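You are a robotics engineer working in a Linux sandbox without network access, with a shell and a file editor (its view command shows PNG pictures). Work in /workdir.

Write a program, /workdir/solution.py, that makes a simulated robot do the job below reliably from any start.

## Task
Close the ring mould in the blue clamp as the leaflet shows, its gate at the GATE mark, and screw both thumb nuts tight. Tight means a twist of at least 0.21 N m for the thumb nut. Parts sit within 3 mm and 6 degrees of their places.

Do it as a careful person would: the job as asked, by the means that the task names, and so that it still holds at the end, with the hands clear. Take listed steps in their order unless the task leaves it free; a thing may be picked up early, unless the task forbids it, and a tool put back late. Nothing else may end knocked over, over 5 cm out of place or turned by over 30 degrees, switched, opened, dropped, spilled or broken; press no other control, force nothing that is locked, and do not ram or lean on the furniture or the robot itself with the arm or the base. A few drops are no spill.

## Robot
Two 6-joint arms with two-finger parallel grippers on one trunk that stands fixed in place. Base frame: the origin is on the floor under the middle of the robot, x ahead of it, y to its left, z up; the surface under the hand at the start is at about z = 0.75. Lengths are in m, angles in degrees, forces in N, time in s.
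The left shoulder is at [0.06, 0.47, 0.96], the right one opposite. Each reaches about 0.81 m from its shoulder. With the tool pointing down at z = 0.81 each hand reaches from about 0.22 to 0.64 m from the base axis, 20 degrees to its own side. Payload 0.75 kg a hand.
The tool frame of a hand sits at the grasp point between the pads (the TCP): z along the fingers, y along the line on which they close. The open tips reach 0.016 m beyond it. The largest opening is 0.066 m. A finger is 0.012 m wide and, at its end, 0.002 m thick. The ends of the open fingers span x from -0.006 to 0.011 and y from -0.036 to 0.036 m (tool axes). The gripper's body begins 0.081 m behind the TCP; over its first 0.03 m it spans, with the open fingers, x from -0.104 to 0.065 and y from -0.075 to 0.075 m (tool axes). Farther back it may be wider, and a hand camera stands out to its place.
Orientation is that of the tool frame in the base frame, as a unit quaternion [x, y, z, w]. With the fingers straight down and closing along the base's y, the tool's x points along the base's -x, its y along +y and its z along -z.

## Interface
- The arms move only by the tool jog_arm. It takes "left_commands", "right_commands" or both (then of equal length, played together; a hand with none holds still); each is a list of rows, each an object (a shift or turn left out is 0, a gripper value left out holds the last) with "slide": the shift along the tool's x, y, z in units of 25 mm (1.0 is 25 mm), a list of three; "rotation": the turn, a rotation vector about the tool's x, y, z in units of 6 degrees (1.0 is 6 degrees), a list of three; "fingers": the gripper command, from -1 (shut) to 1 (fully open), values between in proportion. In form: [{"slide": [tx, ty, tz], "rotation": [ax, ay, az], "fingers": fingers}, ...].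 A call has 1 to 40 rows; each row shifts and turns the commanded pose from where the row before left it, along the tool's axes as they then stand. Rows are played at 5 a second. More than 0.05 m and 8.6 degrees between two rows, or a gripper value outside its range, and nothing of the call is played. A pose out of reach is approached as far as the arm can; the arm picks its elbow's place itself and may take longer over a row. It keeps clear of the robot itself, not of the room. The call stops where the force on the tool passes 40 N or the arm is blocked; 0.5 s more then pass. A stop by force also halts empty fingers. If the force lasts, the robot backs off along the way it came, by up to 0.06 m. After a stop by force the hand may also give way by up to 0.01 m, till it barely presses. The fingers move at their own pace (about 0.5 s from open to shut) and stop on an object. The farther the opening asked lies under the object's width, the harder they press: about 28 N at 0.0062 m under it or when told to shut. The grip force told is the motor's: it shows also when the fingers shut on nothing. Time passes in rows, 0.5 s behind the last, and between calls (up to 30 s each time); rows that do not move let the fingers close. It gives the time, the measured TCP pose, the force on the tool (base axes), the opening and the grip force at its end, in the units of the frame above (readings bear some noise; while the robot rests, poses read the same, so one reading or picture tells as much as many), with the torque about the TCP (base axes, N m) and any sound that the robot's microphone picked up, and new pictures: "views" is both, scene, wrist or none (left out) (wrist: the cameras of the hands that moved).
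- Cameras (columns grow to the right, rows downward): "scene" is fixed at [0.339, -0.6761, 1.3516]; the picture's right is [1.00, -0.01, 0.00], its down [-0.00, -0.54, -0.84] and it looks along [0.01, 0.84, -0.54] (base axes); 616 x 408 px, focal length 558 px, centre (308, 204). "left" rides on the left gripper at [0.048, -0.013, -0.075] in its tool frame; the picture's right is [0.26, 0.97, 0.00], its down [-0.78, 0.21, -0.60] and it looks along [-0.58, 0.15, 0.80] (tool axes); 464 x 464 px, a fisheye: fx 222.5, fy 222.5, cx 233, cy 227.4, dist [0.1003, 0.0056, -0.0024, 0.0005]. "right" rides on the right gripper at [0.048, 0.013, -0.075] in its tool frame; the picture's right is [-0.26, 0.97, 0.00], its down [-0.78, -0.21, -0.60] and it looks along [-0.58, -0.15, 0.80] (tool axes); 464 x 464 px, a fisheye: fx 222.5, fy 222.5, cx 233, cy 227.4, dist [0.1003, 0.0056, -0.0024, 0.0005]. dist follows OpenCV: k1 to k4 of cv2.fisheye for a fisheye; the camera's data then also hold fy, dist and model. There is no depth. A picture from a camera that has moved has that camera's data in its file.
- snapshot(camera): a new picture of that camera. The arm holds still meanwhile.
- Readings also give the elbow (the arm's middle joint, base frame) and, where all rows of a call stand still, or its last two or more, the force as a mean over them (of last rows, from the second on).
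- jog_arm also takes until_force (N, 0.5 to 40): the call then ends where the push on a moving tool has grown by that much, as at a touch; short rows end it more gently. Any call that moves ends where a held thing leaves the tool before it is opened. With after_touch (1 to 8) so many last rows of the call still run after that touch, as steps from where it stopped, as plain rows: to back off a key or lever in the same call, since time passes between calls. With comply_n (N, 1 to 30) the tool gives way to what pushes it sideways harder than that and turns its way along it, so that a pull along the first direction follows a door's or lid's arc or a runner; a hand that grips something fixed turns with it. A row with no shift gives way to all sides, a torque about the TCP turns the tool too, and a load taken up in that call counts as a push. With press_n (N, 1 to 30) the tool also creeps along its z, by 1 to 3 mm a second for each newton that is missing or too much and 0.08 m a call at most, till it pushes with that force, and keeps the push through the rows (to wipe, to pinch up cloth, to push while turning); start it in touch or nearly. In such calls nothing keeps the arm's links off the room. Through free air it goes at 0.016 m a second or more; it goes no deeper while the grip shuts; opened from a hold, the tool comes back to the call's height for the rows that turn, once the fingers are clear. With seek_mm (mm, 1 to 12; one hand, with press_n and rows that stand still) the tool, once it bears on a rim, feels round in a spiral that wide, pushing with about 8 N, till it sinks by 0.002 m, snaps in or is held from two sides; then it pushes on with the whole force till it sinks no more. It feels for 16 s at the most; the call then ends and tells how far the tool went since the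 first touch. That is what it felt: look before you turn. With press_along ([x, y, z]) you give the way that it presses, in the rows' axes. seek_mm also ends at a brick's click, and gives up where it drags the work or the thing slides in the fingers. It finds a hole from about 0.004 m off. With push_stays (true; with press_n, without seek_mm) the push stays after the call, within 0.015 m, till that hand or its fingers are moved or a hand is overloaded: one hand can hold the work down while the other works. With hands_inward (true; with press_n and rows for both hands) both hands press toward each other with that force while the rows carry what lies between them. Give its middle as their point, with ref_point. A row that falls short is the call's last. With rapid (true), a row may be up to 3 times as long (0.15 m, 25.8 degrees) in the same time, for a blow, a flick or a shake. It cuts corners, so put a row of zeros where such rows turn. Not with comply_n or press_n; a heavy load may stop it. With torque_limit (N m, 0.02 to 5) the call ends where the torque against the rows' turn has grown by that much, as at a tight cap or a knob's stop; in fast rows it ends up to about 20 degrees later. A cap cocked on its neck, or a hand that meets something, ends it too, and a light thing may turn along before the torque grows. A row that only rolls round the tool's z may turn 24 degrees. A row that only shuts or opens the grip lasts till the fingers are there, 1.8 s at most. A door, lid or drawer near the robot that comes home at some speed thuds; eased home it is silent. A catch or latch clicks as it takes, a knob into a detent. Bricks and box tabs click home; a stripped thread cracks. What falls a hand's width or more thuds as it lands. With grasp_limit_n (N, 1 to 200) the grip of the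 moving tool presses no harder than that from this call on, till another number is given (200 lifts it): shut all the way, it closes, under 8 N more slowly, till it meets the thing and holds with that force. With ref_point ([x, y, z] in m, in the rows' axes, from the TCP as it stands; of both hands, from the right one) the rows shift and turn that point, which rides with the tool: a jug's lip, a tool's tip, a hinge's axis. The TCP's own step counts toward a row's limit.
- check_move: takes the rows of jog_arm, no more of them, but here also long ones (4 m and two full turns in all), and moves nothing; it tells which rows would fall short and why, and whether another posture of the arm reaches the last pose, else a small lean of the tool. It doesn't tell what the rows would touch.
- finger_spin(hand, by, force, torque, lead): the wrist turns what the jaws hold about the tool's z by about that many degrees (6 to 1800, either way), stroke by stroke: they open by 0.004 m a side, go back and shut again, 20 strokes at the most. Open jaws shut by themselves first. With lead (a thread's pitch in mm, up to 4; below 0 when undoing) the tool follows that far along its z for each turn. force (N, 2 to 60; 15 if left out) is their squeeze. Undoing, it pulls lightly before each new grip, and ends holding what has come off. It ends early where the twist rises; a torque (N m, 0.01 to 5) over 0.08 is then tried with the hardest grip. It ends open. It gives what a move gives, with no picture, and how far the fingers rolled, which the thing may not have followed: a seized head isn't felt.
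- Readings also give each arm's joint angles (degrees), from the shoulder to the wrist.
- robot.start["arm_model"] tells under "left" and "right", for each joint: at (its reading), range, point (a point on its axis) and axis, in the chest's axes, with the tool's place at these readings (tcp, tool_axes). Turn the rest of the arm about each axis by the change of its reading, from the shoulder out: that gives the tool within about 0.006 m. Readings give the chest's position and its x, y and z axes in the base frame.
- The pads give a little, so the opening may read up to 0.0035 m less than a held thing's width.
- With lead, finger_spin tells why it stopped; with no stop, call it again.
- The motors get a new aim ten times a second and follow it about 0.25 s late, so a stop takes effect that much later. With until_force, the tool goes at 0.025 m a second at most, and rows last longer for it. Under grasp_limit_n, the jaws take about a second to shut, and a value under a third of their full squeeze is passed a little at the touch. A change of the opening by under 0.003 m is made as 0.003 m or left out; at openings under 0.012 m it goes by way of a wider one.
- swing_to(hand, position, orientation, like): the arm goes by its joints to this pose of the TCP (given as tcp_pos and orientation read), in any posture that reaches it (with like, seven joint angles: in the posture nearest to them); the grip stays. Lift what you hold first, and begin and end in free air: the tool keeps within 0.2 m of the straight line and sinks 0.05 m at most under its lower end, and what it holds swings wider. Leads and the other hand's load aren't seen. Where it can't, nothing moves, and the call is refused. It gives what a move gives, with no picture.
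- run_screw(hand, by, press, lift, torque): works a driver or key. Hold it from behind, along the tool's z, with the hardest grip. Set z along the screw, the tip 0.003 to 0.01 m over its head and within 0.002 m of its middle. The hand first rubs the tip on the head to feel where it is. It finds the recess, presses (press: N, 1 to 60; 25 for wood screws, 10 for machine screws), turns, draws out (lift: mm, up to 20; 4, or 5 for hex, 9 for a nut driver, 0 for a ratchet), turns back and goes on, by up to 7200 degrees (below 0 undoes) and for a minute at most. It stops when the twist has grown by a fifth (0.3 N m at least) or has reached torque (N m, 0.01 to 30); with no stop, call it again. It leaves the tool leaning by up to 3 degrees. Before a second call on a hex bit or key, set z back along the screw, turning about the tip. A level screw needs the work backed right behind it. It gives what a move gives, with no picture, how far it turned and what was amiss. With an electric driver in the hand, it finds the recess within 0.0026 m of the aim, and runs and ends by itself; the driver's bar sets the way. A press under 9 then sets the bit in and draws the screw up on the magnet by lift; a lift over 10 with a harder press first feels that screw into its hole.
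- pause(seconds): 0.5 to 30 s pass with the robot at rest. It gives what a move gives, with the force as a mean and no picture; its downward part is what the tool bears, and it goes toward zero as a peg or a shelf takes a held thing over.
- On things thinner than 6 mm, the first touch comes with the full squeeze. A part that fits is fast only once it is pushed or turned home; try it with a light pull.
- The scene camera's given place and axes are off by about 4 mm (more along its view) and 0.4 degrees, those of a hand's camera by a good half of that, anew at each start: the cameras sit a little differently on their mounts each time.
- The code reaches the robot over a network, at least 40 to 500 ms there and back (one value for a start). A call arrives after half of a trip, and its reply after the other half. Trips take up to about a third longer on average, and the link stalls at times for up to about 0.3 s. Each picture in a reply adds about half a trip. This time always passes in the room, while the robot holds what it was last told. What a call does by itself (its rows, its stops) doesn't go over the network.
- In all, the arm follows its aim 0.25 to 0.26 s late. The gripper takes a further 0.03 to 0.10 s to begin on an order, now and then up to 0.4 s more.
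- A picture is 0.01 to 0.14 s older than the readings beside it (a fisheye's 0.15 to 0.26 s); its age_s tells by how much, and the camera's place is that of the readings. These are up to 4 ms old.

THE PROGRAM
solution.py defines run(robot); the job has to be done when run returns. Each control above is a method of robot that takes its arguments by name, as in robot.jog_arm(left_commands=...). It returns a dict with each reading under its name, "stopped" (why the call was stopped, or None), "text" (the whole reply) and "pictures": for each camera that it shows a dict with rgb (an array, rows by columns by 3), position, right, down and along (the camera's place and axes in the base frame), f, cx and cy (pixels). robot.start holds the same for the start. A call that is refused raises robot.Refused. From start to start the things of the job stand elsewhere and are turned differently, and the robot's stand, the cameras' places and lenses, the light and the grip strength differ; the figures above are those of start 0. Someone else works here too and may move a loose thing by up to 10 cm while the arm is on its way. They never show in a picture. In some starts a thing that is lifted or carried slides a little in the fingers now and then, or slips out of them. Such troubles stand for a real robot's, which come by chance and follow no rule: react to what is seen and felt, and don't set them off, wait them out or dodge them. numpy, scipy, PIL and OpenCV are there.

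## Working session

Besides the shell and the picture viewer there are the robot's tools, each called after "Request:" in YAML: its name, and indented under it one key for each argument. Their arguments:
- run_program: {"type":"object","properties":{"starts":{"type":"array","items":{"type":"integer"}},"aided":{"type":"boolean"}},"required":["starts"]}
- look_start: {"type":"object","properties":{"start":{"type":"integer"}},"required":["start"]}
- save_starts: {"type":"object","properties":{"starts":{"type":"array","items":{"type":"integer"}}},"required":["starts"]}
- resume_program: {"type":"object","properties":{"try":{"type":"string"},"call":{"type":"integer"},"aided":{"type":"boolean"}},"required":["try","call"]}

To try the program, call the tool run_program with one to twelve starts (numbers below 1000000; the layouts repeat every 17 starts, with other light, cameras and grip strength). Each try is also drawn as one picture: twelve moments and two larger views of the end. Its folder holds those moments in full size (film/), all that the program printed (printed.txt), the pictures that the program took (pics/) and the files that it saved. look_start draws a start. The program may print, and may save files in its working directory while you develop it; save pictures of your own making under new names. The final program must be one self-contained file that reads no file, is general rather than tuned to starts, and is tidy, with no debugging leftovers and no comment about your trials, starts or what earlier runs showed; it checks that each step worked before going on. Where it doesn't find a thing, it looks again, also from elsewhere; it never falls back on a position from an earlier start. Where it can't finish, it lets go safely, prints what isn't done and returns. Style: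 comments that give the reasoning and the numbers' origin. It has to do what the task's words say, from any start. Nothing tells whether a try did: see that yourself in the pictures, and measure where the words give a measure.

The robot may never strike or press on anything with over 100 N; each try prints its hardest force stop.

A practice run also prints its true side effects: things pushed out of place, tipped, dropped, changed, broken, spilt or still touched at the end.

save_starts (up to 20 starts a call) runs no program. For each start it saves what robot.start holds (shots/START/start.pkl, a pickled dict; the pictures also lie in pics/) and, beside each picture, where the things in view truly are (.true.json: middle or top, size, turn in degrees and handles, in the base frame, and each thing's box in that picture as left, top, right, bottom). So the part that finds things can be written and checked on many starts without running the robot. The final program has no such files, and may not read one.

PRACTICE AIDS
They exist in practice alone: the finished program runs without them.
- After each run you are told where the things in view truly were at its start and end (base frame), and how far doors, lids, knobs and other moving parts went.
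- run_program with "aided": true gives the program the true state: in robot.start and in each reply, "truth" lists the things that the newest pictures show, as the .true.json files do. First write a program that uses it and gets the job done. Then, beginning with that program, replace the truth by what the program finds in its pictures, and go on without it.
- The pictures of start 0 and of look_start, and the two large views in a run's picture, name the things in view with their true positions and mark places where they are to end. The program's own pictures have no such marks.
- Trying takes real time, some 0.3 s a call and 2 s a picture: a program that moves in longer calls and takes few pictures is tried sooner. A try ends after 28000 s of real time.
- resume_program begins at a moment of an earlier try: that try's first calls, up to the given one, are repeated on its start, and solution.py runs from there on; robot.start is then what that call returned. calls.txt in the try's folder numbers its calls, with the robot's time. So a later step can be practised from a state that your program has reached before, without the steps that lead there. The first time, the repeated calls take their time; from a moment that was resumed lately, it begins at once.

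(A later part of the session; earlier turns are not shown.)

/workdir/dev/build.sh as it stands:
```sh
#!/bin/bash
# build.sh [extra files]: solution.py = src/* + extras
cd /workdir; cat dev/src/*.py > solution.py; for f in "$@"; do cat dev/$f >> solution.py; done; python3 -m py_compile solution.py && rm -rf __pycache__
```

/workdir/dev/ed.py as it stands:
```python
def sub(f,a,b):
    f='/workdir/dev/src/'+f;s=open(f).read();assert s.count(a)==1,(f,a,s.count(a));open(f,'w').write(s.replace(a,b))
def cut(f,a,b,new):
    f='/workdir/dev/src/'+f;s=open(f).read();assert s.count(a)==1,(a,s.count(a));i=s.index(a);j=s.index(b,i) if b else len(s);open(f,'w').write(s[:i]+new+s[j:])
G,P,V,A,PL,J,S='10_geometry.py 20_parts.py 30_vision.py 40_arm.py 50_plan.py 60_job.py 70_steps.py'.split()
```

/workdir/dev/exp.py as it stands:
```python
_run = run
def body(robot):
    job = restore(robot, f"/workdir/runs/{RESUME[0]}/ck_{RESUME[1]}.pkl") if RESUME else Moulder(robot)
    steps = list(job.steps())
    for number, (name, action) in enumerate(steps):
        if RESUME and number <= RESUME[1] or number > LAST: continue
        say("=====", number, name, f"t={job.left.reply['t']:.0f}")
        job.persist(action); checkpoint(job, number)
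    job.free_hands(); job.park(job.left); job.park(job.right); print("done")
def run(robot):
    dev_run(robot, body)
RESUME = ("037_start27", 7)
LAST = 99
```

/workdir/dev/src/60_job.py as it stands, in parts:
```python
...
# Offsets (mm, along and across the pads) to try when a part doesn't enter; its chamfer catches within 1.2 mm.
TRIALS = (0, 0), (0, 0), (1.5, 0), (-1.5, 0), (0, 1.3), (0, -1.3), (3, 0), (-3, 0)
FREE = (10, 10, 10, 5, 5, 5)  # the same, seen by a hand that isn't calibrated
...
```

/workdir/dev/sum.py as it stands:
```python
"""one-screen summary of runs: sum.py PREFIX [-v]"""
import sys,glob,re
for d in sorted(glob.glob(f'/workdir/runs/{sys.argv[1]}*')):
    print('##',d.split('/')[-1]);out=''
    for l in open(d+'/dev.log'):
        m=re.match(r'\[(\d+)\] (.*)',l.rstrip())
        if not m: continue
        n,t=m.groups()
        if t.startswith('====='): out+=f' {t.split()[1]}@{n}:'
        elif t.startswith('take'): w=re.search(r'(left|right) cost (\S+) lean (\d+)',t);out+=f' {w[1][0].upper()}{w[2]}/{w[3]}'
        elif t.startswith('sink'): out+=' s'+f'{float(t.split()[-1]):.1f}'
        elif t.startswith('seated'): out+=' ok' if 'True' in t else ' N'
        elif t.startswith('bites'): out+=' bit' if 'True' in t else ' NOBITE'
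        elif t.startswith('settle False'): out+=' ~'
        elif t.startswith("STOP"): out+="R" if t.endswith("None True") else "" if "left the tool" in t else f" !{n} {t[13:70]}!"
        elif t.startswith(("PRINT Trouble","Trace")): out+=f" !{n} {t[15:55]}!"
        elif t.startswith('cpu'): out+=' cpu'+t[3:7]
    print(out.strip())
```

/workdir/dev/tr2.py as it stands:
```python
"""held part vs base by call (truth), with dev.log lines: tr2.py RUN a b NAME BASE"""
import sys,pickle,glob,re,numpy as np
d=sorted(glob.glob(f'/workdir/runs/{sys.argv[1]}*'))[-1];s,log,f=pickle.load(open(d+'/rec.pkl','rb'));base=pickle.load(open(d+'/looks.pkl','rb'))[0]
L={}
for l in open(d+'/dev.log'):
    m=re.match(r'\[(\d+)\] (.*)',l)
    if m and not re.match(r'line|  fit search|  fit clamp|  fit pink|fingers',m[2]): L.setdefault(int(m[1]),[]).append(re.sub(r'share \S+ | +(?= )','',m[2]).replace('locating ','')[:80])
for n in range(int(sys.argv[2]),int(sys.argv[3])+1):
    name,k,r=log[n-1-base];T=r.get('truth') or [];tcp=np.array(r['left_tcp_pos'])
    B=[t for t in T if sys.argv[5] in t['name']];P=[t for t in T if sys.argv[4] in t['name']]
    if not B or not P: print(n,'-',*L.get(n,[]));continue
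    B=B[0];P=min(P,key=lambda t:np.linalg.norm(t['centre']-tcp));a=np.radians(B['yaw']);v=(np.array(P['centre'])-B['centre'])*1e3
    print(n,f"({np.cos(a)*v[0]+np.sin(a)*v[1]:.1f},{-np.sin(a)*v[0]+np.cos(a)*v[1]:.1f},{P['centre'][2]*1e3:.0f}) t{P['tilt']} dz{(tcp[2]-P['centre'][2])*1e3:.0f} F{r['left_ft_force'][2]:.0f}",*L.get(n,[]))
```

Request:
resume_program:
  try: "039_start27"
  call: 685
  aided: true

```text
start 27: the program ran to its end; ended at 1313 s after 39 calls; force stops 0; side effects: none; picture: runs/040_start27/film.png
truly, at the start (base frame, m): mould clamp middle [0.458, 0.099, 0.788], turned -108.0 degrees; pink mould half middle [0.456, 0.261, 0.758], turned -128.0 degrees; brass core middle [0.441, -0.161, 0.772], turned -102.0 degrees; yellow mould half middle [0.624, 0.118, 0.758], turned -98.0 degrees; pressure plate middle [0.627, -0.076, 0.766], turned -78.0 degrees; locating pin middle [0.454, -0.082, 0.766], turned -102.0 degrees; spacer middle [0.493, -0.1, 0.767], turned -102.0 degrees; locating pin middle [0.446, -0.121, 0.766], turned -102.0 degrees; spacer middle [0.481, -0.159, 0.767], turned -102.0 degrees; thumb nut middle [0.538, -0.109, 0.77], turned -102.0 degrees; thumb nut middle [0.526, -0.168, 0.77], turned -102.0 degrees; fittings board middle [0.49, -0.13, 0.756], turned -102.0 degrees; plate rest middle [0.627, -0.076, 0.756], turned -78.0 degrees
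truly, at the end (base frame, m): mould clamp middle [0.458, 0.099, 0.788], turned -108.0 degrees; pink mould half middle [0.458, 0.099, 0.772], turned -107.0 degrees; yellow mould half middle [0.459, 0.099, 0.788], turned -107.0 degrees; pressure plate middle [0.631, -0.076, 0.766], turned -108.0 degrees; spacer middle [0.493, -0.1, 0.767], turned -101.0 degrees; spacer middle [0.481, -0.159, 0.767], turned -101.0 degrees; thumb nut middle [0.427, -0.015, 0.758], turned -70.0 degrees; thumb nut middle [0.525, -0.168, 0.77], turned -101.0 degrees; fittings board middle [0.49, -0.13, 0.756], turned -101.0 degrees; plate rest middle [0.627, -0.073, 0.756], turned -82.0 degrees; counterweight middle [0.625, -0.531, 0.767], turned -90.0 degrees; mould leaflet middle [0.797, 0.146, 0.883], turned -85.0 degrees
)
<run_path>.Trouble: the thumb nut isn't where it was seen
```

```bash
cd /workdir; grep -E "PROBE|Trouble|Error" runs/040_start27/dev.log; sed -i 's/^RESUME = .*/RESUME = ("037_start30", 2)/' dev/exp_shake.py; dev/build.sh hook.py exp_shake.py; grep "\] checkpoint" runs/037_start30/dev.log
```

```text
    raise Trouble(f"the {part.name} isn't where it was seen")
<run_path>.Trouble: the thumb nut isn't where it was seen
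[59] checkpoint 0
[80] checkpoint 1
[112] checkpoint 2
```

Request:
resume_program:
  try: "037_start30"
  call: 112
  aided: true

```text
start 30: the program ran to its end; ended at 462 s after 163 calls; force stops 0; side effects: none; picture: runs/041_start30/film.png
truly, at the start (base frame, m): mould clamp middle [0.523, 0.213, 0.788], turned -164.0 degrees; pink mould half middle [0.365, 0.198, 0.758], turned 115.0 degrees; brass core middle [0.347, -0.023, 0.772], turned -115.0 degrees; yellow mould half middle [0.556, 0.348, 0.758], turned 107.0 degrees; pressure plate middle [0.547, 0.054, 0.766], turned -91.0 degrees; locating pin middle [0.377, 0.051, 0.766], turned -115.0 degrees; spacer middle [0.411, 0.025, 0.767], turned -115.0 degrees; locating pin middle [0.361, 0.015, 0.766], turned -115.0 degrees; spacer middle [0.386, -0.03, 0.767], turned -115.0 degrees; thumb nut middle [0.452, 0.006, 0.77], turned -115.0 degrees; thumb nut middle [0.427, -0.048, 0.77], turned -115.0 degrees; fittings board middle [0.402, -0.004, 0.756], turned -115.0 degrees; plate rest middle [0.547, 0.054, 0.756], turned -91.0 degrees; ring case middle [0.405, 0.535, 0.769], turned -94.0 degrees; ring case middle [0.49, 0.535, 0.769], turned -89.0 degrees
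truly, at the end (base frame, m): mould clamp middle [0.514, 0.221, 0.788], turned -155.0 degrees; pink mould half middle [0.514, 0.221, 0.772], turned -155.0 degrees; brass core middle [0.347, -0.022, 0.772], turned -115.0 degrees; yellow mould half middle [0.556, 0.348, 0.758], turned 107.0 degrees; pressure plate middle [0.547, 0.054, 0.766], turned -91.0 degrees; locating pin middle [0.516, 0.249, 0.781], turned -76.0 degrees; spacer middle [0.411, 0.025, 0.767], turned -115.0 degrees; locating pin middle [0.361, 0.015, 0.766], turned -115.0 degrees; spacer middle [0.386, -0.029, 0.767], turned -115.0 degrees; thumb nut middle [0.452, 0.006, 0.77], turned -115.0 degrees; thumb nut middle [0.427, -0.048, 0.77], turned -115.0 degrees; plate rest middle [0.547, 0.054, 0.756], turned -91.0 degrees; fittings board middle [0.402, -0.003, 0.756], turned -115.0 degrees; ring case middle [0.575, 0.535, 0.769], turned -86.0 degrees; mould leaflet middle [0.798, 0.065, 0.883], turned -95.0 degrees; pad middle [0.49, 0.575, 0.753], turned -90.0 degrees
```

```bash
cd /workdir; grep -E "PROBE|Trouble|Error" runs/041_start30/dev.log
```

```text
[141] PROBE 8.9 t0 dz20 -> 1.0 t0 dz20
[155] PROBE 10.1 t0 dz20 -> 10.0 t0 dz21 -> 10.3 t0 dz20
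[169] PROBE 9.5 t0 dz21 -> 9.9 t1 dz20 -> 9.9 t0 dz20
[185] PROBE 10.3 t1 dz20 -> 10.4 t0 dz20 -> 10.2 t0 dz20
[198] PROBE 9.9 t1 dz20 -> 10.2 t1 dz20 -> 10.2 t1 dz20
[212] PROBE 9.8 t1 dz21 -> 9.8 t1 dz21 -> 9.9 t1 dz21
[225] PROBE 9.6 t1 dz21 -> 10.0 t1 dz20 -> 9.8 t1 dz21
[238] PROBE 1.0 t0 dz20
[248] PROBE 1.1 t1 dz20
[259] PROBE 0.9 t1 dz20
```

```bash
cd /workdir; sed -i 's/^RESUME = .*/RESUME = ("037_start33", 11)/' dev/exp_shake.py; dev/build.sh hook.py exp_shake.py; grep "\] checkpoint 11" runs/037_start33/dev.log
```

```text
[504] checkpoint 11
```

Request:
resume_program:
  try: "037_start33"
  call: 504
  aided: true

```text
start 33: the program ran to its end; ended at 1140 s after 205 calls; force stops 0; side effects: none; picture: runs/042_start33/film.png
truly, at the start (base frame, m): mould clamp middle [0.455, 0.105, 0.788], turned -58.0 degrees; pink mould half middle [0.284, 0.063, 0.758], turned 84.0 degrees; brass core middle [0.346, -0.136, 0.772], turned -80.0 degrees; yellow mould half middle [0.413, 0.263, 0.758], turned -149.0 degrees; pressure plate middle [0.516, -0.074, 0.766], turned -109.0 degrees; locating pin middle [0.329, -0.058, 0.766], turned -80.0 degrees; spacer middle [0.373, -0.061, 0.767], turned -80.0 degrees; locating pin middle [0.336, -0.097, 0.766], turned -80.0 degrees; spacer middle [0.383, -0.12, 0.767], turned -80.0 degrees; thumb nut middle [0.417, -0.053, 0.77], turned -80.0 degrees; thumb nut middle [0.427, -0.112, 0.77], turned -80.0 degrees; fittings board middle [0.381, -0.09, 0.756], turned -80.0 degrees; plate rest middle [0.516, -0.074, 0.756], turned -109.0 degrees; counterweight middle [0.525, -0.531, 0.767], turned -90.0 degrees
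truly, at the end (base frame, m): mould clamp middle [0.434, 0.133, 0.788], turned -61.0 degrees; pink mould half middle [0.434, 0.134, 0.772], turned -61.0 degrees; yellow mould half middle [0.434, 0.134, 0.788], turned -60.0 degrees; pressure plate middle [0.434, 0.134, 0.8], turned -60.0 degrees; spacer middle [0.407, 0.181, 0.809], turned 86.0 degrees; spacer middle [0.461, 0.086, 0.809], turned -81.0 degrees; thumb nut middle [0.407, 0.181, 0.829], turned 171.0 degrees; thumb nut middle [0.461, 0.085, 0.829], turned 177.0 degrees; fittings board middle [0.38, -0.09, 0.756], turned -80.0 degrees; mould leaflet middle [0.734, 0.106, 0.883], turned -90.0 degrees; counterweight middle [0.525, -0.531, 0.767], turned -90.0 degrees; counterweight middle [0.525, -0.599, 0.767], turned -90.0 degrees; weight board middle [0.555, -0.565, 0.765], turned -90.0 degrees; stop rod middle [0.655, -0.53, 0.81], turned -90.0 degrees
```

```bash
cd /workdir; grep -E "PROBE|Trouble|Error|bites" runs/042_start33/dev.log
```

```text
[572] PROBE 5.6 t2 dz17 -> 5.6 t2 dz17 -> 0.8 t0 dz18
[585] PROBE 5.0 t2 dz17 -> 4.9 t3 dz17 -> 4.9 t2 dz17
[601] PROBE 5.0 t2 dz17 -> 5.1 t1 dz17 -> 5.2 t2 dz17
[616] PROBE 5.0 t3 dz17 -> 5.1 t3 dz17 -> 0.9 t0 dz18
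[626] PROBE 2.7 t3 dz17
[638] PROBE 0.7 t0 dz18
[649] PROBE 0.9 t0 dz18
[659] PROBE 0.8 t0 dz18
[673] PROBE 5.2 t2 dz18 -> 5.6 t2 dz18 -> 5.3 t1 dz18
[687] PROBE 5.5 t2 dz18 -> 5.5 t2 dz18 -> 5.4 t3 dz18
[706] bites True
```

```bash
cd /workdir/dev; cat > /tmp/e.py <<'E'
import sys;sys.path.insert(0,'/workdir/dev')
from ed import *
sub(J,'''TRIALS = (0, 0), (0, 0), (1.5, 0), (-1.5, 0), (0, 1.3), (0, -1.3), (3, 0), (-3, 0)''',
'''TRIALS = ((0, 0), (0, 0), (1.4, 0), (-1.4, 0), (0, 1.3), (0, -1.3),
          (1.4, 1.3), (-1.4, -1.3), (1.4, -1.3), (-1.4, 1.3), (3, 0), (-3, 0))''')
E
python3 /tmp/e.py; cd ..; sed -i 's/^RESUME = .*/RESUME = None/' dev/exp.py; dev/build.sh hook.py exp.py
```

```text
(no output)
```

Request:
run_program:
  starts: [35,36,37,38,39,40,41,42,43,44]
  aided: true

```text
start 35: the program ran to its end; ended at 1401 s after 886 calls; force stops 0; side effects: none; picture: runs/043_start35/film.png
truly, at the start (base frame, m): mould clamp middle [0.422, 0.048, 0.788], turned 29.0 degrees; pink mould half middle [0.376, 0.201, 0.758], turned -106.0 degrees; brass core middle [0.298, -0.174, 0.772], turned -100.0 degrees; yellow mould half middle [0.29, 0.099, 0.758], turned -177.0 degrees; pressure plate middle [0.533, -0.133, 0.766], turned -96.0 degrees; locating pin middle [0.309, -0.094, 0.766], turned -100.0 degrees; spacer middle [0.348, -0.112, 0.767], turned -100.0 degrees; locating pin middle [0.302, -0.134, 0.766], turned -100.0 degrees; spacer middle [0.338, -0.171, 0.767], turned -100.0 degrees; thumb nut middle [0.393, -0.12, 0.77], turned -100.0 degrees; thumb nut middle [0.382, -0.179, 0.77], turned -100.0 degrees; fittings board middle [0.346, -0.142, 0.756], turned -100.0 degrees; plate rest middle [0.533, -0.133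, 0.756], turned -96.0 degrees; mould leaflet middle [0.761, -0.008, 0.883], turned -76.0 degrees; ring case middle [0.355, 0.435, 0.769], turned -94.0 degrees
truly, at the end (base frame, m): mould clamp middle [0.409, 0.064, 0.788], turned 38.0 degrees; pink mould half middle [0.41, 0.064, 0.772], turned 38.0 degrees; yellow mould half middle [0.41, 0.064, 0.788], turned 38.0 degrees; pressure plate middle [0.409, 0.064, 0.8], turned 38.0 degrees; spacer middle [0.367, 0.03, 0.809], turned -77.0 degrees; thumb nut middle [0.453, 0.098, 0.822], turned -110.0 degrees; thumb nut middle [0.366, 0.03, 0.822], turned -87.0 degrees; ring case middle [0.355, 0.515, 0.769], turned -87.0 degrees; pad middle [0.44, 0.475, 0.753], turned -90.0 degrees; fittings board middle [0.346, -0.141, 0.756], turned -100.0 degrees; ring case middle [0.525, 0.515, 0.769], turned -93.0 degrees; plate rest middle [0.533, -0.133, 0.756], turned -96.0 degrees; weight board middle [0.555, -0.615, 0.765], turned -90.0 degrees; counterweight middle [0.525, -0.649, 0.767], turned -90.0 degrees; stop rod middle [0.655, -0.58, 0.81], turned -90.0 degrees

start 36: the program ran to its end; ended at 1417 s after 810 calls; force stops 0; side effects: none; picture: runs/043_start36/film.png
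truly, at the start (base frame, m): mould clamp middle [0.481, 0.195, 0.788], turned -145.0 degrees; pink mould half middle [0.478, 0.355, 0.758], turned 161.0 degrees; brass core middle [0.361, -0.084, 0.772], turned -96.0 degrees; yellow mould half middle [0.325, 0.068, 0.758], turned -100.0 degrees; pressure plate middle [0.538, -0.012, 0.766], turned -78.0 degrees; locating pin middle [0.366, -0.004, 0.766], turned -96.0 degrees; spacer middle [0.407, -0.019, 0.767], turned -96.0 degrees; locating pin middle [0.362, -0.044, 0.766], turned -96.0 degrees; spacer middle [0.401, -0.078, 0.767], turned -96.0 degrees; thumb nut middle [0.452, -0.023, 0.77], turned -96.0 degrees; thumb nut middle [0.445, -0.083, 0.77], turned -96.0 degrees; fittings board middle [0.407, -0.049, 0.756], turned -96.0 degrees; plate rest middle [0.538, -0.012, 0.756], turned -78.0 degrees; mould leaflet middle [0.715, 0.076, 0.883], turned -86.0 degrees
truly, at the end (base frame, m): mould clamp middle [0.476, 0.199, 0.788], turned -147.0 degrees; pink mould half middle [0.476, 0.199, 0.772], turned -147.0 degrees; yellow mould half middle [0.476, 0.199, 0.788], turned -147.0 degrees; pressure plate middle [0.477, 0.199, 0.8], turned 33.0 degrees; spacer middle [0.522, 0.229, 0.809], turned -125.0 degrees; spacer middle [0.431, 0.169, 0.809], turned -83.0 degrees; thumb nut middle [0.522, 0.229, 0.822], turned -104.0 degrees; thumb nut middle [0.43, 0.169, 0.822], turned -74.0 degrees; ring case middle [0.355, 0.535, 0.769], turned -94.0 degrees; ring case middle [0.44, 0.535, 0.769], turned -89.0 degrees; counterweight middle [0.525, -0.481, 0.767], turned -90.0 degrees; ring case middle [0.355, 0.615, 0.769], turned -87.0 degrees; pad middle [0.44, 0.575, 0.753], turned -90.0 degrees; ring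 case middle [0.525, 0.535, 0.769], turned -86.0 degrees; counterweight middle [0.525, -0.549, 0.767], turned -90.0 degrees; ring case middle [0.44, 0.615, 0.769], turned -85.0 degrees

start 37: the program ran to its end; ended at 1527 s after 835 calls; force stops 0; side effects: none; picture: runs/043_start37/film.png
truly, at the start (base frame, m): mould clamp middle [0.482, 0.16, 0.788], turned -83.0 degrees; pink mould half middle [0.389, 0.327, 0.758], turned 48.0 degrees; brass core middle [0.317, -0.113, 0.772], turned -80.0 degrees; yellow mould half middle [0.34, 0.19, 0.758], turned -97.0 degrees; pressure plate middle [0.504, -0.061, 0.766], turned -121.0 degrees; locating pin middle [0.301, -0.035, 0.766], turned -80.0 degrees; spacer middle [0.344, -0.037, 0.767], turned -80.0 degrees; locating pin middle [0.308, -0.074, 0.766], turned -80.0 degrees; spacer middle [0.354, -0.096, 0.767], turned -80.0 degrees; thumb nut middle [0.388, -0.03, 0.77], turned -80.0 degrees; thumb nut middle [0.398, -0.089, 0.77], turned -80.0 degrees; fittings board middle [0.352, -0.066, 0.756], turned -80.0 degrees; plate rest middle [0.504, -0.061, 0.756], turned -121.0 degrees; mould leaflet middle [0.73, 0.097, 0.883], turned -83.0 degrees
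truly, at the end (base frame, m): mould clamp middle [0.48, 0.161, 0.788], turned -83.0 degrees; pink mould half middle [0.48, 0.161, 0.772], turned -83.0 degrees; yellow mould half middle [0.481, 0.161, 0.788], turned -83.0 degrees; pressure plate middle [0.48, 0.162, 0.8], turned 97.0 degrees; spacer middle [0.486, 0.107, 0.809], turned -149.0 degrees; thumb nut middle [0.473, 0.216, 0.822], turned 128.0 degrees; thumb nut middle [0.486, 0.107, 0.822], turned 3.0 degrees; ring case middle [0.44, 0.535, 0.769], turned -89.0 degrees; counterweight middle [0.525, -0.481, 0.767], turned -90.0 degrees; pad middle [0.44, 0.575, 0.753], turned -90.0 degrees; ring case middle [0.525, 0.535, 0.769], turned -86.0 degrees; fittings board middle [0.352, -0.066, 0.756], turned -81.0 degrees; counterweight middle [0.525, -0.549, 0.767], turned -90.0 degrees; weight board middle [0.555, -0.515, 0.765], turned -90.0 degrees; counterweight middle [0.595, -0.549, 0.767], turned -90.0 degrees; stop rod middle [0.655, -0.48, 0.81], turned -90.0 degrees

start 38: the program ran to its end; ended at 1556 s after 936 calls; force stops 0; side effects: none; picture: runs/043_start38/film.png
truly, at the start (base frame, m): mould clamp middle [0.463, 0.06, 0.788], turned -119.0 degrees; pink mould half middle [0.425, 0.217, 0.758], turned 178.0 degrees; brass core middle [0.243, -0.155, 0.772], turned -102.0 degrees; yellow mould half middle [0.307, 0.103, 0.758], turned -83.0 degrees; pressure plate middle [0.502, -0.137, 0.766], turned -67.0 degrees; locating pin middle [0.257, -0.076, 0.766], turned -102.0 degrees; spacer middle [0.296, -0.094, 0.767], turned -102.0 degrees; locating pin middle [0.248, -0.115, 0.766], turned -102.0 degrees; spacer middle [0.283, -0.153, 0.767], turned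 -102.0 degrees; thumb nut middle [0.34, -0.103, 0.77], turned -102.0 degrees; thumb nut middle [0.327, -0.162, 0.77], turned -102.0 degrees; fittings board middle [0.292, -0.124, 0.756], turned -102.0 degrees; plate rest middle [0.502, -0.137, 0.756], turned -67.0 degrees; mould leaflet middle [0.701, 0.14, 0.883], turned -91.0 degrees; ring case middle [0.305, 0.435, 0.769], turned -94.0 degrees; ring case middle [0.39, 0.435, 0.769], turned -89.0 degrees
truly, at the end (base frame, m): mould clamp middle [0.44, 0.08, 0.788], turned -136.0 degrees; pink mould half middle [0.44, 0.08, 0.772], turned -136.0 degrees; yellow mould half middle [0.441, 0.08, 0.788], turned -136.0 degrees; pressure plate middle [0.44, 0.08, 0.8], turned 44.0 degrees; spacer middle [0.479, 0.119, 0.809], turned -14.0 degrees; spacer middle [0.4, 0.042, 0.809], turned -116.0 degrees; thumb nut middle [0.479, 0.118, 0.822], turned -124.0 degrees; thumb nut middle [0.4, 0.042, 0.822], turned -96.0 degrees; ring case middle [0.305, 0.435, 0.769], turned -94.0 degrees; ring case middle [0.39, 0.435, 0.769], turned -89.0 degrees; ring case middle [0.305, 0.515, 0.769], turned -87.0 degrees; pad middle [0.39, 0.475, 0.753], turned -90.0 degrees; ring case middle [0.39, 0.515, 0.769], turned -85.0 degrees; ring case middle [0.475, 0.435, 0.769], turned -86.0 degrees; fittings board middle [0.292, -0.125, 0.756], turned -102.0 degrees; ring case middle [0.475, 0.515, 0.769], turned -93.0 degrees

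start 39: the program ran to its end; ended at 2375 s after 1414 calls; force stops 0; side effects: mould upper is still touched; picture: runs/043_start39/film.png
truly, at the start (base frame, m): mould clamp middle [0.45, 0.108, 0.788], turned -33.0 degrees; pink mould half middle [0.292, 0.288, 0.758], turned 82.0 degrees; brass core middle [0.27, -0.206, 0.772], turned -85.0 degrees; yellow mould half middle [0.422, 0.289, 0.758], turned 145.0 degrees; pressure plate middle [0.451, -0.138, 0.766], turned -88.0 degrees; locating pin middle [0.261, -0.126, 0.766], turned -85.0 degrees; spacer middle [0.303, -0.133, 0.767], turned -85.0 degrees; locating pin middle [0.264, -0.166, 0.766], turned -85.0 degrees; spacer middle [0.308, -0.193, 0.767], turned -85.0 degrees; thumb nut middle [0.348, -0.129, 0.77], turned -85.0 degrees; thumb nut middle [0.353, -0.189, 0.77], turned -85.0 degrees; fittings board middle [0.309, -0.163, 0.756], turned -85.0 degrees; plate rest middle [0.451, -0.138, 0.756], turned -88.0 degrees; counterweight middle [0.475, -0.581, 0.767], turned -90.0 degrees
truly, at the end (base frame, m): mould clamp middle [0.433, 0.13, 0.788], turned -36.0 degrees; pink mould half middle [0.434, 0.129, 0.772], turned -36.0 degrees; yellow mould half middle [0.433, 0.127, 0.805], turned -36.0 degrees; pressure plate middle [0.451, -0.138, 0.766], turned -88.0 degrees; locating pin middle [0.408, 0.117, 0.781], turned -159.0 degrees; spacer middle [0.303, -0.132, 0.767], turned -86.0 degrees; locating pin middle [0.43, 0.1, 0.781], turned -25.0 degrees; spacer middle [0.307, -0.192, 0.767], turned -86.0 degrees; thumb nut middle [0.347, -0.129, 0.77], turned -86.0 degrees; thumb nut middle [0.352, -0.188, 0.77], turned -86.0 degrees; mould leaflet middle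 [0.703, 0.11, 0.883], turned -83.0 degrees; plate rest middle [0.451, -0.138, 0.756], turned -88.0 degrees; fittings board middle [0.307, -0.161, 0.756], turned -86.0 degrees; ring case middle [0.39, 0.435, 0.769], turned -89.0 degrees; ring case middle [0.475, 0.435, 0.769], turned -86.0 degrees; ring case middle [0.305, 0.435, 0.769], turned -94.0 degrees
ATTEMPTS} times")
<run_path>.Trouble: a step failed 5 times

start 40: the program ran to its end; ended at 1503 s after 855 calls; force stops 0; side effects: none; picture: runs/043_start40/film.png
truly, at the start (base frame, m): mould clamp middle [0.439, 0.217, 0.788], turned 132.0 degrees; pink mould half middle [0.339, 0.385, 0.758], turned 176.0 degrees; brass core middle [0.308, -0.032, 0.772], turned -108.0 degrees; yellow mould half middle [0.517, 0.371, 0.758], turned 55.0 degrees; pressure plate middle [0.524, -0.06, 0.766], turned -96.0 degrees; locating pin middle [0.33, 0.045, 0.766], turned -108.0 degrees; spacer middle [0.367, 0.022, 0.767], turned -108.0 degrees; locating pin middle [0.317, 0.007, 0.766], turned -108.0 degrees; spacer middle [0.348, -0.035, 0.767], turned -108.0 degrees; thumb nut middle [0.409, 0.008, 0.77], turned -108.0 degrees; thumb nut middle [0.39, -0.049, 0.77], turned -108.0 degrees; fittings board middle [0.36, -0.007, 0.756], turned -108.0 degrees; plate rest middle [0.524, -0.06, 0.756], turned -96.0 degrees
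truly, at the end (base frame, m): mould clamp middle [0.435, 0.217, 0.788], turned 131.0 degrees; pink mould half middle [0.435, 0.217, 0.772], turned 131.0 degrees; yellow mould half middle [0.435, 0.217, 0.788], turned 131.0 degrees; pressure plate middle [0.435, 0.217, 0.8], turned -49.0 degrees; spacer middle [0.399, 0.258, 0.809], turned -159.0 degrees; thumb nut middle [0.398, 0.259, 0.822], turned -27.0 degrees; thumb nut middle [0.471, 0.176, 0.822], turned -125.0 degrees; ring case middle [0.355, 0.535, 0.769], turned -94.0 degrees; ring case middle [0.44, 0.535, 0.769], turned -89.0 degrees; counterweight middle [0.525, -0.481, 0.767], turned -90.0 degrees; pad middle [0.44, 0.575, 0.753], turned -90.0 degrees; ring case middle [0.525, 0.535, 0.769], turned -86.0 degrees; counterweight middle [0.525, -0.549, 0.767], turned -90.0 degrees; weight board middle [0.555, -0.515, 0.765], turned -90.0 degrees; ring case middle [0.525, 0.615, 0.769], turned -93.0 degrees; counterweight middle [0.595, -0.549, 0.767], turned -90.0 degrees

start 41: the program ran to its end; ended at 1402 s after 796 calls; force stops 0; side effects: none; picture: runs/043_start41/film.png
truly, at the start (base frame, m): mould clamp middle [0.436, 0.131, 0.788], turned -16.0 degrees; pink mould half middle [0.484, 0.364, 0.758], turned -40.0 degrees; brass core middle [0.37, -0.097, 0.772], turned -90.0 degrees; yellow mould half middle [0.579, 0.101, 0.758], turned 101.0 degrees; pressure plate middle [0.561, -0.047, 0.766], turned -61.0 degrees; locating pin middle [0.367, -0.017, 0.766], turned -90.0 degrees; spacer middle [0.409, -0.027, 0.767], turned -90.0 degrees; locating pin middle [0.367, -0.057, 0.766], turned -90.0 degrees; spacer middle [0.409, -0.087, 0.767], turned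 -90.0 degrees; thumb nut middle [0.454, -0.026, 0.77], turned -90.0 degrees; thumb nut middle [0.454, -0.086, 0.77], turned -90.0 degrees; fittings board middle [0.412, -0.057, 0.756], turned -90.0 degrees; plate rest middle [0.561, -0.047, 0.756], turned -61.0 degrees
truly, at the end (base frame, m): mould clamp middle [0.433, 0.138, 0.788], turned -16.0 degrees; pink mould half middle [0.433, 0.138, 0.772], turned -15.0 degrees; yellow mould half middle [0.433, 0.137, 0.788], turned -15.0 degrees; pressure plate middle [0.432, 0.138, 0.8], turned -16.0 degrees; spacer middle [0.486, 0.123, 0.809], turned -61.0 degrees; thumb nut middle [0.486, 0.123, 0.822], turned -88.0 degrees; thumb nut middle [0.38, 0.153, 0.822], turned -45.0 degrees; ring case middle [0.405, 0.485, 0.769], turned -94.0 degrees; ring case middle [0.49, 0.485, 0.769], turned -89.0 degrees; pad middle [0.49, 0.525, 0.753], turned -90.0 degrees; ring case middle [0.575, 0.485, 0.769], turned -86.0 degrees; fittings board middle [0.411, -0.055, 0.756], turned -90.0 degrees; counterweight middle [0.575, -0.531, 0.767], turned -90.0 degrees; ring case middle [0.575, 0.565, 0.769], turned -93.0 degrees; counterweight middle [0.575, -0.599, 0.767], turned -90.0 degrees; weight board middle [0.605, -0.565, 0.765], turned -90.0 degrees

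start 42: the program ran to its end; ended at 1757 s after 1087 calls; force stops 0; side effects: none; picture: runs/043_start42/film.png
truly, at the start (base frame, m): mould clamp middle [0.412, 0.041, 0.788], turned -90.0 degrees; pink mould half middle [0.31, 0.223, 0.758], turned -72.0 degrees; brass core middle [0.355, -0.2, 0.772], turned -58.0 degrees; yellow mould half middle [0.474, 0.208, 0.758], turned 23.0 degrees; pressure plate middle [0.529, -0.152, 0.766], turned -112.0 degrees; locating pin middle [0.31, -0.134, 0.766], turned -58.0 degrees; spacer middle [0.351, -0.12, 0.767], turned -58.0 degrees; locating pin middle [0.331, -0.168, 0.766], turned -58.0 degrees; spacer middle [0.383, -0.171, 0.767], turned -58.0 degrees; thumb nut middle [0.389, -0.097, 0.77], turned -58.0 degrees; thumb nut middle [0.421, -0.148, 0.77], turned -58.0 degrees; fittings board middle [0.369, -0.144, 0.756], turned -58.0 degrees; plate rest middle [0.529, -0.152, 0.756], turned -112.0 degrees; mould leaflet middle [0.746, 0.106, 0.883], turned -85.0 degrees
truly, at the end (base frame, m): mould clamp middle [0.39, 0.07, 0.788], turned -104.0 degrees; pink mould half middle [0.39, 0.07, 0.772], turned -104.0 degrees; yellow mould half middle [0.39, 0.069, 0.788], turned -105.0 degrees; pressure plate middle [0.391, 0.07, 0.8], turned -104.0 degrees; spacer middle [0.376, 0.017, 0.809], turned -11.0 degrees; thumb nut middle [0.404, 0.123, 0.822], turned -45.0 degrees; thumb nut middle [0.377, 0.016, 0.822], turned -50.0 degrees; ring case middle [0.355, 0.435, 0.769], turned -94.0 degrees; ring case middle [0.44, 0.435, 0.769], turned -89.0 degrees; pad middle [0.44, 0.475, 0.753], turned -90.0 degrees; ring case middle [0.44, 0.515, 0.769], turned -85.0 degrees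; fittings board middle [0.369, -0.144, 0.756], turned -58.0 degrees; ring case middle [0.525, 0.435, 0.769], turned -86.0 degrees; ring case middle [0.525, 0.515, 0.769], turned -93.0 degrees; plate rest middle [0.529, -0.152, 0.756], turned -112.0 degrees; counterweight middle [0.525, -0.581, 0.767], turned -90.0 degrees

start 43: the program ran to its end; ended at 1718 s after 1067 calls; force stops 0; side effects: none; picture: runs/043_start43/film.png
truly, at the start (base frame, m): mould clamp middle [0.52, 0.051, 0.788], turned -171.0 degrees; pink mould half middle [0.32, 0.03, 0.758], turned 166.0 degrees; brass core middle [0.415, -0.202, 0.772], turned -64.0 degrees; yellow mould half middle [0.362, 0.186, 0.758], turned -82.0 degrees; pressure plate middle [0.581, -0.175, 0.766], turned -81.0 degrees; locating pin middle [0.378, -0.131, 0.766], turned -64.0 degrees; spacer middle [0.42, -0.122, 0.767], turned -64.0 degrees; locating pin middle [0.395, -0.167, 0.766], turned -64.0 degrees; spacer middle [0.446, -0.176, 0.767], turned -64.0 degrees; thumb nut middle [0.46, -0.103, 0.77], turned -64.0 degrees; thumb nut middle [0.486, -0.157, 0.77], turned -64.0 degrees; fittings board middle [0.435, -0.148, 0.756], turned -64.0 degrees; plate rest middle [0.581, -0.175, 0.756], turned -81.0 degrees
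truly, at the end (base frame, m): mould clamp middle [0.43, 0.109, 0.788], turned -178.0 degrees; pink mould half middle [0.431, 0.108, 0.772], turned -178.0 degrees; yellow mould half middle [0.431, 0.108, 0.788], turned -178.0 degrees; pressure plate middle [0.431, 0.109, 0.8], turned 2.0 degrees; spacer middle [0.485, 0.111, 0.809], turned -107.0 degrees; thumb nut middle [0.485, 0.111, 0.822], turned -134.0 degrees; thumb nut middle [0.376, 0.107, 0.822], turned -46.0 degrees; ring case middle [0.405, 0.435, 0.769], turned -94.0 degrees; ring case middle [0.405, 0.515, 0.769], turned -87.0 degrees; ring case middle [0.49, 0.435, 0.769], turned -89.0 degrees; pad middle [0.49, 0.475, 0.753], turned -90.0 degrees; fittings board middle [0.435, -0.147, 0.756], turned -65.0 degrees; ring case middle [0.49, 0.515, 0.769], turned -85.0 degrees; ring case middle [0.575, 0.435, 0.769], turned -86.0 degrees; ring case middle [0.575, 0.515, 0.769], turned -93.0 degrees; plate rest middle [0.581, -0.175, 0.756], turned -81.0 degrees

start 44: the program ran to its end; ended at 1886 s after 1098 calls; force stops 0; side effects: none; picture: runs/043_start44/film.png
truly, at the start (base frame, m): mould clamp middle [0.458, 0.1, 0.788], turned -108.0 degrees; pink mould half middle [0.456, 0.261, 0.758], turned -128.0 degrees; brass core middle [0.441, -0.161, 0.772], turned -102.0 degrees; yellow mould half middle [0.624, 0.118, 0.758], turned -98.0 degrees; pressure plate middle [0.627, -0.076, 0.766], turned -77.0 degrees; locating pin middle [0.454, -0.082, 0.766], turned -102.0 degrees; spacer middle [0.493, -0.1, 0.767], turned -102.0 degrees; locating pin middle [0.446, -0.121, 0.766], turned -102.0 degrees; spacer middle [0.481, -0.159, 0.767], turned -102.0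 degrees; thumb nut middle [0.538, -0.109, 0.77], turned -102.0 degrees; thumb nut middle [0.526, -0.168, 0.77], turned -102.0 degrees; fittings board middle [0.49, -0.13, 0.756], turned -102.0 degrees; plate rest middle [0.627, -0.076, 0.756], turned -77.0 degrees; counterweight middle [0.625, -0.531, 0.767], turned -90.0 degrees
truly, at the end (base frame, m): mould clamp middle [0.452, 0.103, 0.788], turned -110.0 degrees; pink mould half middle [0.453, 0.103, 0.772], turned -110.0 degrees; yellow mould half middle [0.453, 0.103, 0.788], turned -110.0 degrees; pressure plate middle [0.452, 0.103, 0.8], turned 70.0 degrees; spacer middle [0.434, 0.052, 0.809], turned -29.0 degrees; spacer middle [0.471, 0.154, 0.809], turned -42.0 degrees; thumb nut middle [0.433, 0.051, 0.822], turned -158.0 degrees; thumb nut middle [0.471, 0.154, 0.822], turned -29.0 degrees; fittings board middle [0.49, -0.13, 0.756], turned -101.0 degrees; pad middle [0.54, 0.525, 0.753], turned -90.0 degrees; ring case middle [0.625, 0.485, 0.769], turned -86.0 degrees; counterweight middle [0.625, -0.531, 0.767], turned -90.0 degrees; counterweight middle [0.625, -0.599, 0.767], turned -90.0 degrees
```

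```bash
cd /workdir/dev; python3 sum.py 043
```

```text
## 043_start35
0@0: 1@60: 2@86: L2.4/20 s0.5 ok 3@115: L1.6/20 s-1.5 ok 4@155: L2.2/20 s6.4 s6.6 s6.3 s6.5 s6.3 s-2.1 ok 5@235: L2.9/30 s0.1 ok 6@271: L0.9/0 s0.1 ok 7@305: 8@305: R3.3/10 s-0.3 L2.1/10 s-0.5 ok 9@380: L2.9/20 s7.1 s7.0 s-2.2 ok 10@426: R2.8/0 s-0.2 L1.2/0 s-2.4 ok 11@494: R0.2/0 s0.2 L0.1/0 s1.0 bit ok 12@562: R0.3/0 s0.3 L0.1/0 s1.4 bit ok 13@634: 14@730: 15@870: ok ok cpu 122
## 043_start36
0@0: 1@57: 2@57: L1.9/20 s0.3 ok 3@89: L0.7/0 s-1.7 ok 4@124: L1.0/10 s6.7 s5.7 s-1.9 ok 5@173: L1.4/20 s-0.1 ok 6@211: L0.7/0 s-0.1 ok 7@246: 8@246: L4.3/30 s0.3 ok 9@290: L1.9/10 s-2.6 ok 10@328: L2.7/20 s22.7 s6.5 s6.3 s-2.3 ok 11@380: R0.5/10 s0.4 L0.1/0 s0.9 bit ok 12@456: R0.2/0 s0.4 L0.1/0 s1.2 bit ok 13@534: 14@639: 15@792: ok ok cpu 80.
## 043_start37
0@0: !20 the left hand's views of the clamp don't! 1@82: 2@82: L2.6/10 s-0.4 ok 3@115: L0.8/0 s-1.9 ok 4@156: L1.1/10 s-3.2 ok 5@195: L1.4/20 s1.7 ok 6@235: L0.7/0 s-0.0 ok 7@273: 8@273: R3.4/10 s0.8 L1.9/10 s14.5 s14.4 s14.3 s-0.1 ok 9@366: L2.9/10 s-2.8 ok 10@405: L3.8/20 s-2.2 ok 11@453: L2.2/0 s1.1 bit ok 12@483: R0.6/0 s1.4 L0.2/0 s1.7 bit ok 13@555: 14@657: 15@819: ok ok cpu 84.
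## 043_start38
0@0: 1@67: 2@91: L2.1/20 s0.3 ok 3@124: L1.0/10 s5.6 s-2.0 ok 4@170: L1.6/10 s-2.4 ok 5@213: L2.5/20 s3.5 s3.2 ok 6@253: L0.7/0 !258 the yellow half isn't where it was seen! N L0.7/0 s0.4 ok 7@311: 8@311: R3.4/0 s0.2 L2.3/10 s-0.6 ok 9@385: L2.2/10 s-4.1 ok 10@423: L3.7/30 s23.6 s23.3 s7.5 s7.3 s7.3 s7.3 s7.5 s23.5 s23.3 s23.3 s-2.1 ok 11@524: R0.3/0 s1.4 L0.1/0 s0.9 bit ok 12@595: R0.3/0 s1.3 L0.1/0 s1.2 bit ok 13@668: 14@762: 15@920: ok ok cpu 110
## 043_start39
0@0: 1@58: 2@79: L1.6/20 s0.3 ok 3@112: L1.7/20 s-1.8 ok 4@150: L2.8/30 s8.1 s7.7 s7.2 s7.8 s7.2 s7.6 s7.0 s7.5 s6.9 s7.4 s-1.7 ok 5@269: R0.5/0 s-0.1 L0.5/0 s8.0 s-0.4 N !363 the brass core isn't seen in its place! N !428 not found: brass core! N !494 not found: brass core! N !558 not found: brass core! ok 6@571: L0.8/0 s9.6 s8.0 s7.9 s8.2 s7.5 s8.1 s7.9 s8.2 s8.0 s7.8 s8.0 s10.4 !710 the yellow half doesn't go in! s0.1 N L0.8/0 s7.5 s10.7 s7.6 s8.0 s7.7 s10.6 s7.9 s10.1 s10.3 s8.2 s8.5 s7.6 !882 the yellow half doesn't go in! s0.1 N L0.8/0 s7.2 s10.4 s11.2 s7.9 s8.0 s7.8 s7.8 s8.0 s9.9 s8.2 s9.9 s7.8 !1055 the yellow half doesn't go in! s0.3 N L0.8/0 s9.3 s9.3 s7.4 s10.4 s7.7 s9.7 s7.8 s11.1 s10.6 s8.5 s10.0 s7.6 !1233 the yellow half doesn't go in! s-0.1 N L0.8/0 s9.7 s9.1 s7.4 s8.5 s7.9 s10.4 s7.7 s11.1 s10.6 s8.0 s9.3 s8.8 !1414 the yellow half doesn't go in! !1414  recent call last):! cpu 215
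## 043_start40
0@0: 1@63: 2@63: L1.7/20 s0.3 ok 3@97: L0.8/0 s-2.0 ok 4@129: L0.8/0 s-2.2 ok 5@159: L0.5/0 s0.0 ok 6@191: L0.7/0 s-0.6 ok 7@222: 8@222: R5.1/20 s-2.0 L2.2/10 !274 the pressure plate has left the fingers! N L7.0/20 !313 the fingers aren't closed on the pressur! N L2.1/10 s30.8 s14.2 s14.0 s13.8 s13.4 s-1.4 ok 9@387: L2.5/10 s-2.1 ok 10@431: L2.5/10 s-2.0 ok 11@468: R0.4/0 s-0.6 L0.1/0 s0.9 bit ok 12@540: L0.5/0 s5.7 s0.8 bit ok 13@578: 14@677: 15@839: ok ok cpu 135
## 043_start41
0@0: 1@71: 2@71: L1.7/20 s0.4 ok 3@105: L0.9/10 s-0.8 ok 4@143: L1.1/10 s-1.2 ok 5@177: L1.6/20 s-0.1 ok 6@206: L2.5/20 s-0.3 ok 7@238: 8@238: L5.5/40 s14.9 s14.8 s-0.6 ok 9@286: L2.8/20 s5.6 s-2.1 ok 10@335: L1.8/10 s-2.3 ok 11@380: R0.2/0 s-0.6 L0.1/0 s1.6 bit ok 12@451: R0.5/10 s-1.3 L0.1/0 s0.8 bit ok 13@522: 14@623: 15@780: ok ok cpu 92.
## 043_start42
0@0: 1@62: 2@84: L2.1/20 s0.4 ok 3@123: L3.1/30 s8.9 s8.8 s8.8 s8.8 s8.6 s8.8 s8.8 s8.5 s8.7 s9.0 s-0.1 ok 4@247: L1.8/20 s9.0 s8.7 s-0.3 ok 5@297: R0.5/0 !306 the brass core isn't where it was seen! N L4.0/40 s0.3 ok 6@361: L0.9/0 s9.7 s9.6 s10.7 s-0.1 ok 7@421: 8@421: R3.1/0 s0.2 L2.0/10 s-0.4 ok 9@493: R2.3/0 s-0.2 L1.2/0 s-2.6 ok 10@568: L2.9/20 s-2.1 ok 11@613: R0.2/0 s0.6 L0.1/0 s1.6 bit ok 12@680: R0.2/0 s0.5 L0.1/0 !737 the left arm doesn't get to where it is ! s0.5 N L0.1/0 s1.2 bit ok 13@804: ~ 14@914: 15@1072: ok ok cpu 142
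## 043_start43
0@0: 1@58: 2@115: L2.1/20 s0.4 ok 3@150: L2.8/30 s-1.0 ok 4@186: R0.7/0 s-1.0 L0.5/0 s-0.7 ok 5@262: R0.5/0 s-0.1 L0.5/0 s0.3 ok 6@336: L2.7/10 s-0.6 ok 7@366: 8@366: R4.4/10 s-0.8 L2.5/10 s-0.9 ok 9@452: R2.7/0 s-0.5 L1.3/0 s-2.1 ok 10@528: R2.7/0 !537 the spacer isn't where it was seen! N R2.4/0 s-0.5 L1.2/0 s-2.2 ok 11@633: R0.4/0 s0.3 L0.2/0 s1.2 bit ok 12@704: R0.2/0 s0.2 L0.1/0 s1.2 bit ok 13@780: 14@885: 15@1051: ok ok cpu 194
## 043_start44
0@0: 1@59: 2@59: L2.0/20 s1.4 ok 3@89: L2.8/30 s-1.6 ok 4@126: R0.9/0 s-0.0 L0.6/0 s-1.8 ok 5@197: R0.7/0 s-1.1 L0.6/0 !233 the brass core isn't where it was seen! N L1.5/20 s1.6 ok 6@283: L2.3/30 s-0.2 ok 7@321: 8@321: R17.0/40 s1.9 L3.1/10 !377 the pressure plate has left the fingers! N L2.8/10 !405 the pressure plate has left the fingers! N L2.7/10 !439 the pressure plate has left the fingers! N L2.6/10 s0.2 ok 9@502: R2.9/0 s-0.6 L1.3/0 s-3.0 ok 10@575: R3.2/10 s-0.2 L1.4/10 s-2.8 ok 11@650: R0.5/10 s0.5 L0.1/0 s0.6 bit ok 12@717: R0.9/10 s0.6 L0.4/0 s5.7 s5.6 s6.3 s5.8 s1.4 bit ok 13@831: 14@944: 15@1082: ok ok cpu 176
```

```bash
cd /workdir/dev; python3 tr2.py 043_start39 335 363 "brass core" "pink mould half" | cut -c1-250 | sed 's/brass //g'; grep -E "^\[(56[0-9]|57[01])\]" ../runs/043_start39/dev.log | grep -v line | cut -c1-120
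```

```text
335 (1.8,11.2,794) t1 dz16 F-0
336 (1.8,11.2,794) t1 dz16 F1
337 (0.4,11.4,794) t1 dz17 F0
338 (0.4,11.4,794) t1 dz17 F0 settle True [ 0.11 0.55 -1.11]
339 (1.8,11.2,793) t1 dz16 F1
340 (-1.0,11.6,790) t1 dz17 F1
341 (1.8,11.2,790) t1 dz17 F2
342 (1.2,12.0,789) t8 dz16 F7
343 (1.2,12.0,789) t8 dz16 F5
344 (0.4,11.4,788) t11 dz16 F9
345 (-0.4,12.2,788) t12 dz16 F8
346 (-1.8,12.4,785) t26 dz16 F7
347 (-1.8,12.4,785) t31 dz14 F5
348 (-1.8,12.4,785) t32 dz14 F4
349 (-1.6,12.4,784) t34 dz13 F10
350 (-0.8,13.0,784) t34 dz13 F6
351 (-1.6,12.4,784) t35 dz13 F12 sink left -0.37
352 (-1.6,12.4,784) t35 dz14 F1
353 (-1.6,12.4,784) t35 dz14 F-1
354 (-1.6,12.4,784) t35 dz50 F-2
355 (-1.6,12.4,784) t35 dz50 F-3  fit core match 0.64 score 0.43 [ 0.57 0.72 0.27 1.07 0.31 -0. ]  fit core match 0.62 score 0.49 [-0.66 0.39 -0.15 -0.28 -0.35 -0. ]
356 (-1.6,12.4,784) t35 dz80 F-2
357 (-1.6,12.4,784) t35 dz82 F-2
358 (-1.6,12.4,784) t35 dz67 F2
359 (-1.6,12.4,784) t35 dz67 F1  fit core match 0.49 score 0.38 [0.85 0.35 0.27 1.06 0.09 0.01]  fit core match 0.71 score 0.50 [-0.66 0.68 -0.13 -0.31 -0.34 0. ]
360 (-1.6,12.4,784) t35 dz80 F-4
361 (-1.6,12.4,784) t35 dz82 F-0
362 (-1.6,12.4,784) t35 dz70 F2
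363 (-1.6,12.4,784) t35 dz70 F2  fit core match 0.63 score 0.43 [-0.26 0.2 0.3 -0.86 0.2 -0. ]  fit core match 0.66 score 0.54 [-1.2 -0.38 -0.19 -0.03 -1.17 0.01] seated core False PRINT Trouble: the core isn't seen in its pla
[563]   fit clamp share 0.96 match 1.00 score 0.92 [-0.2  -0.3   0.24  0.16 -0.19  0.13]
[564]   fit clamp share 0.96 match 1.00 score 0.93 [ 0.2   0.03  0.27  0.19 -0.18 -0.01]
[564]   fit search brass core 0.61
[564]   fit brass core share 1.00 match 0.50 score 0.40 [ 1.14 -0.54  0.17  0.45  0.49 -0.  ]
[564]   fit search brass core 0.61
[564]   fit brass core share 1.00 match 0.72 score 0.42 [-2.24  0.48 -0.16  0.36 -0.66 -0.  ]
[567]   fit clamp share 0.86 match 1.00 score 0.95 [ 0.17 -0.07  0.42 -0.03 -0.2   0.02]
[567]   fit search brass core 0.74
[567]   fit brass core share 1.00 match 0.44 score 0.34 [0.69 0.32 0.19 0.47 0.3  0.  ]
[567]   fit search brass core 0.74
[567]   fit brass core share 1.00 match 0.73 score 0.50 [-0.59  0.76 -0.21  0.13 -0.41 -0.  ]
[571]   fit clamp share 0.92 match 1.00 score 0.95 [-0.26  0.37  0.13  0.15 -0.19 -0.03]
[571]   fit search brass core 0.79
[571]   fit brass core share 1.00 match 0.60 score 0.45 [-0.53 -0.94  0.05 -2.23  0.6  -0.01]
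[571]   fit search brass core 0.79
[571]   fit brass core share 1.00 match 0.62 score 0.45 [-0.52 -0.63 -0.16 -1.31  0.13  0.  ]
[571] seated brass core True
[571] checkpoint 5
[571] ===== 6 putting in a yellow half t=1190
[571] take yellow half left cost 0.8 lean 0 [-27.31  40.76  96.69   1.99  41.56 -83.82]
```

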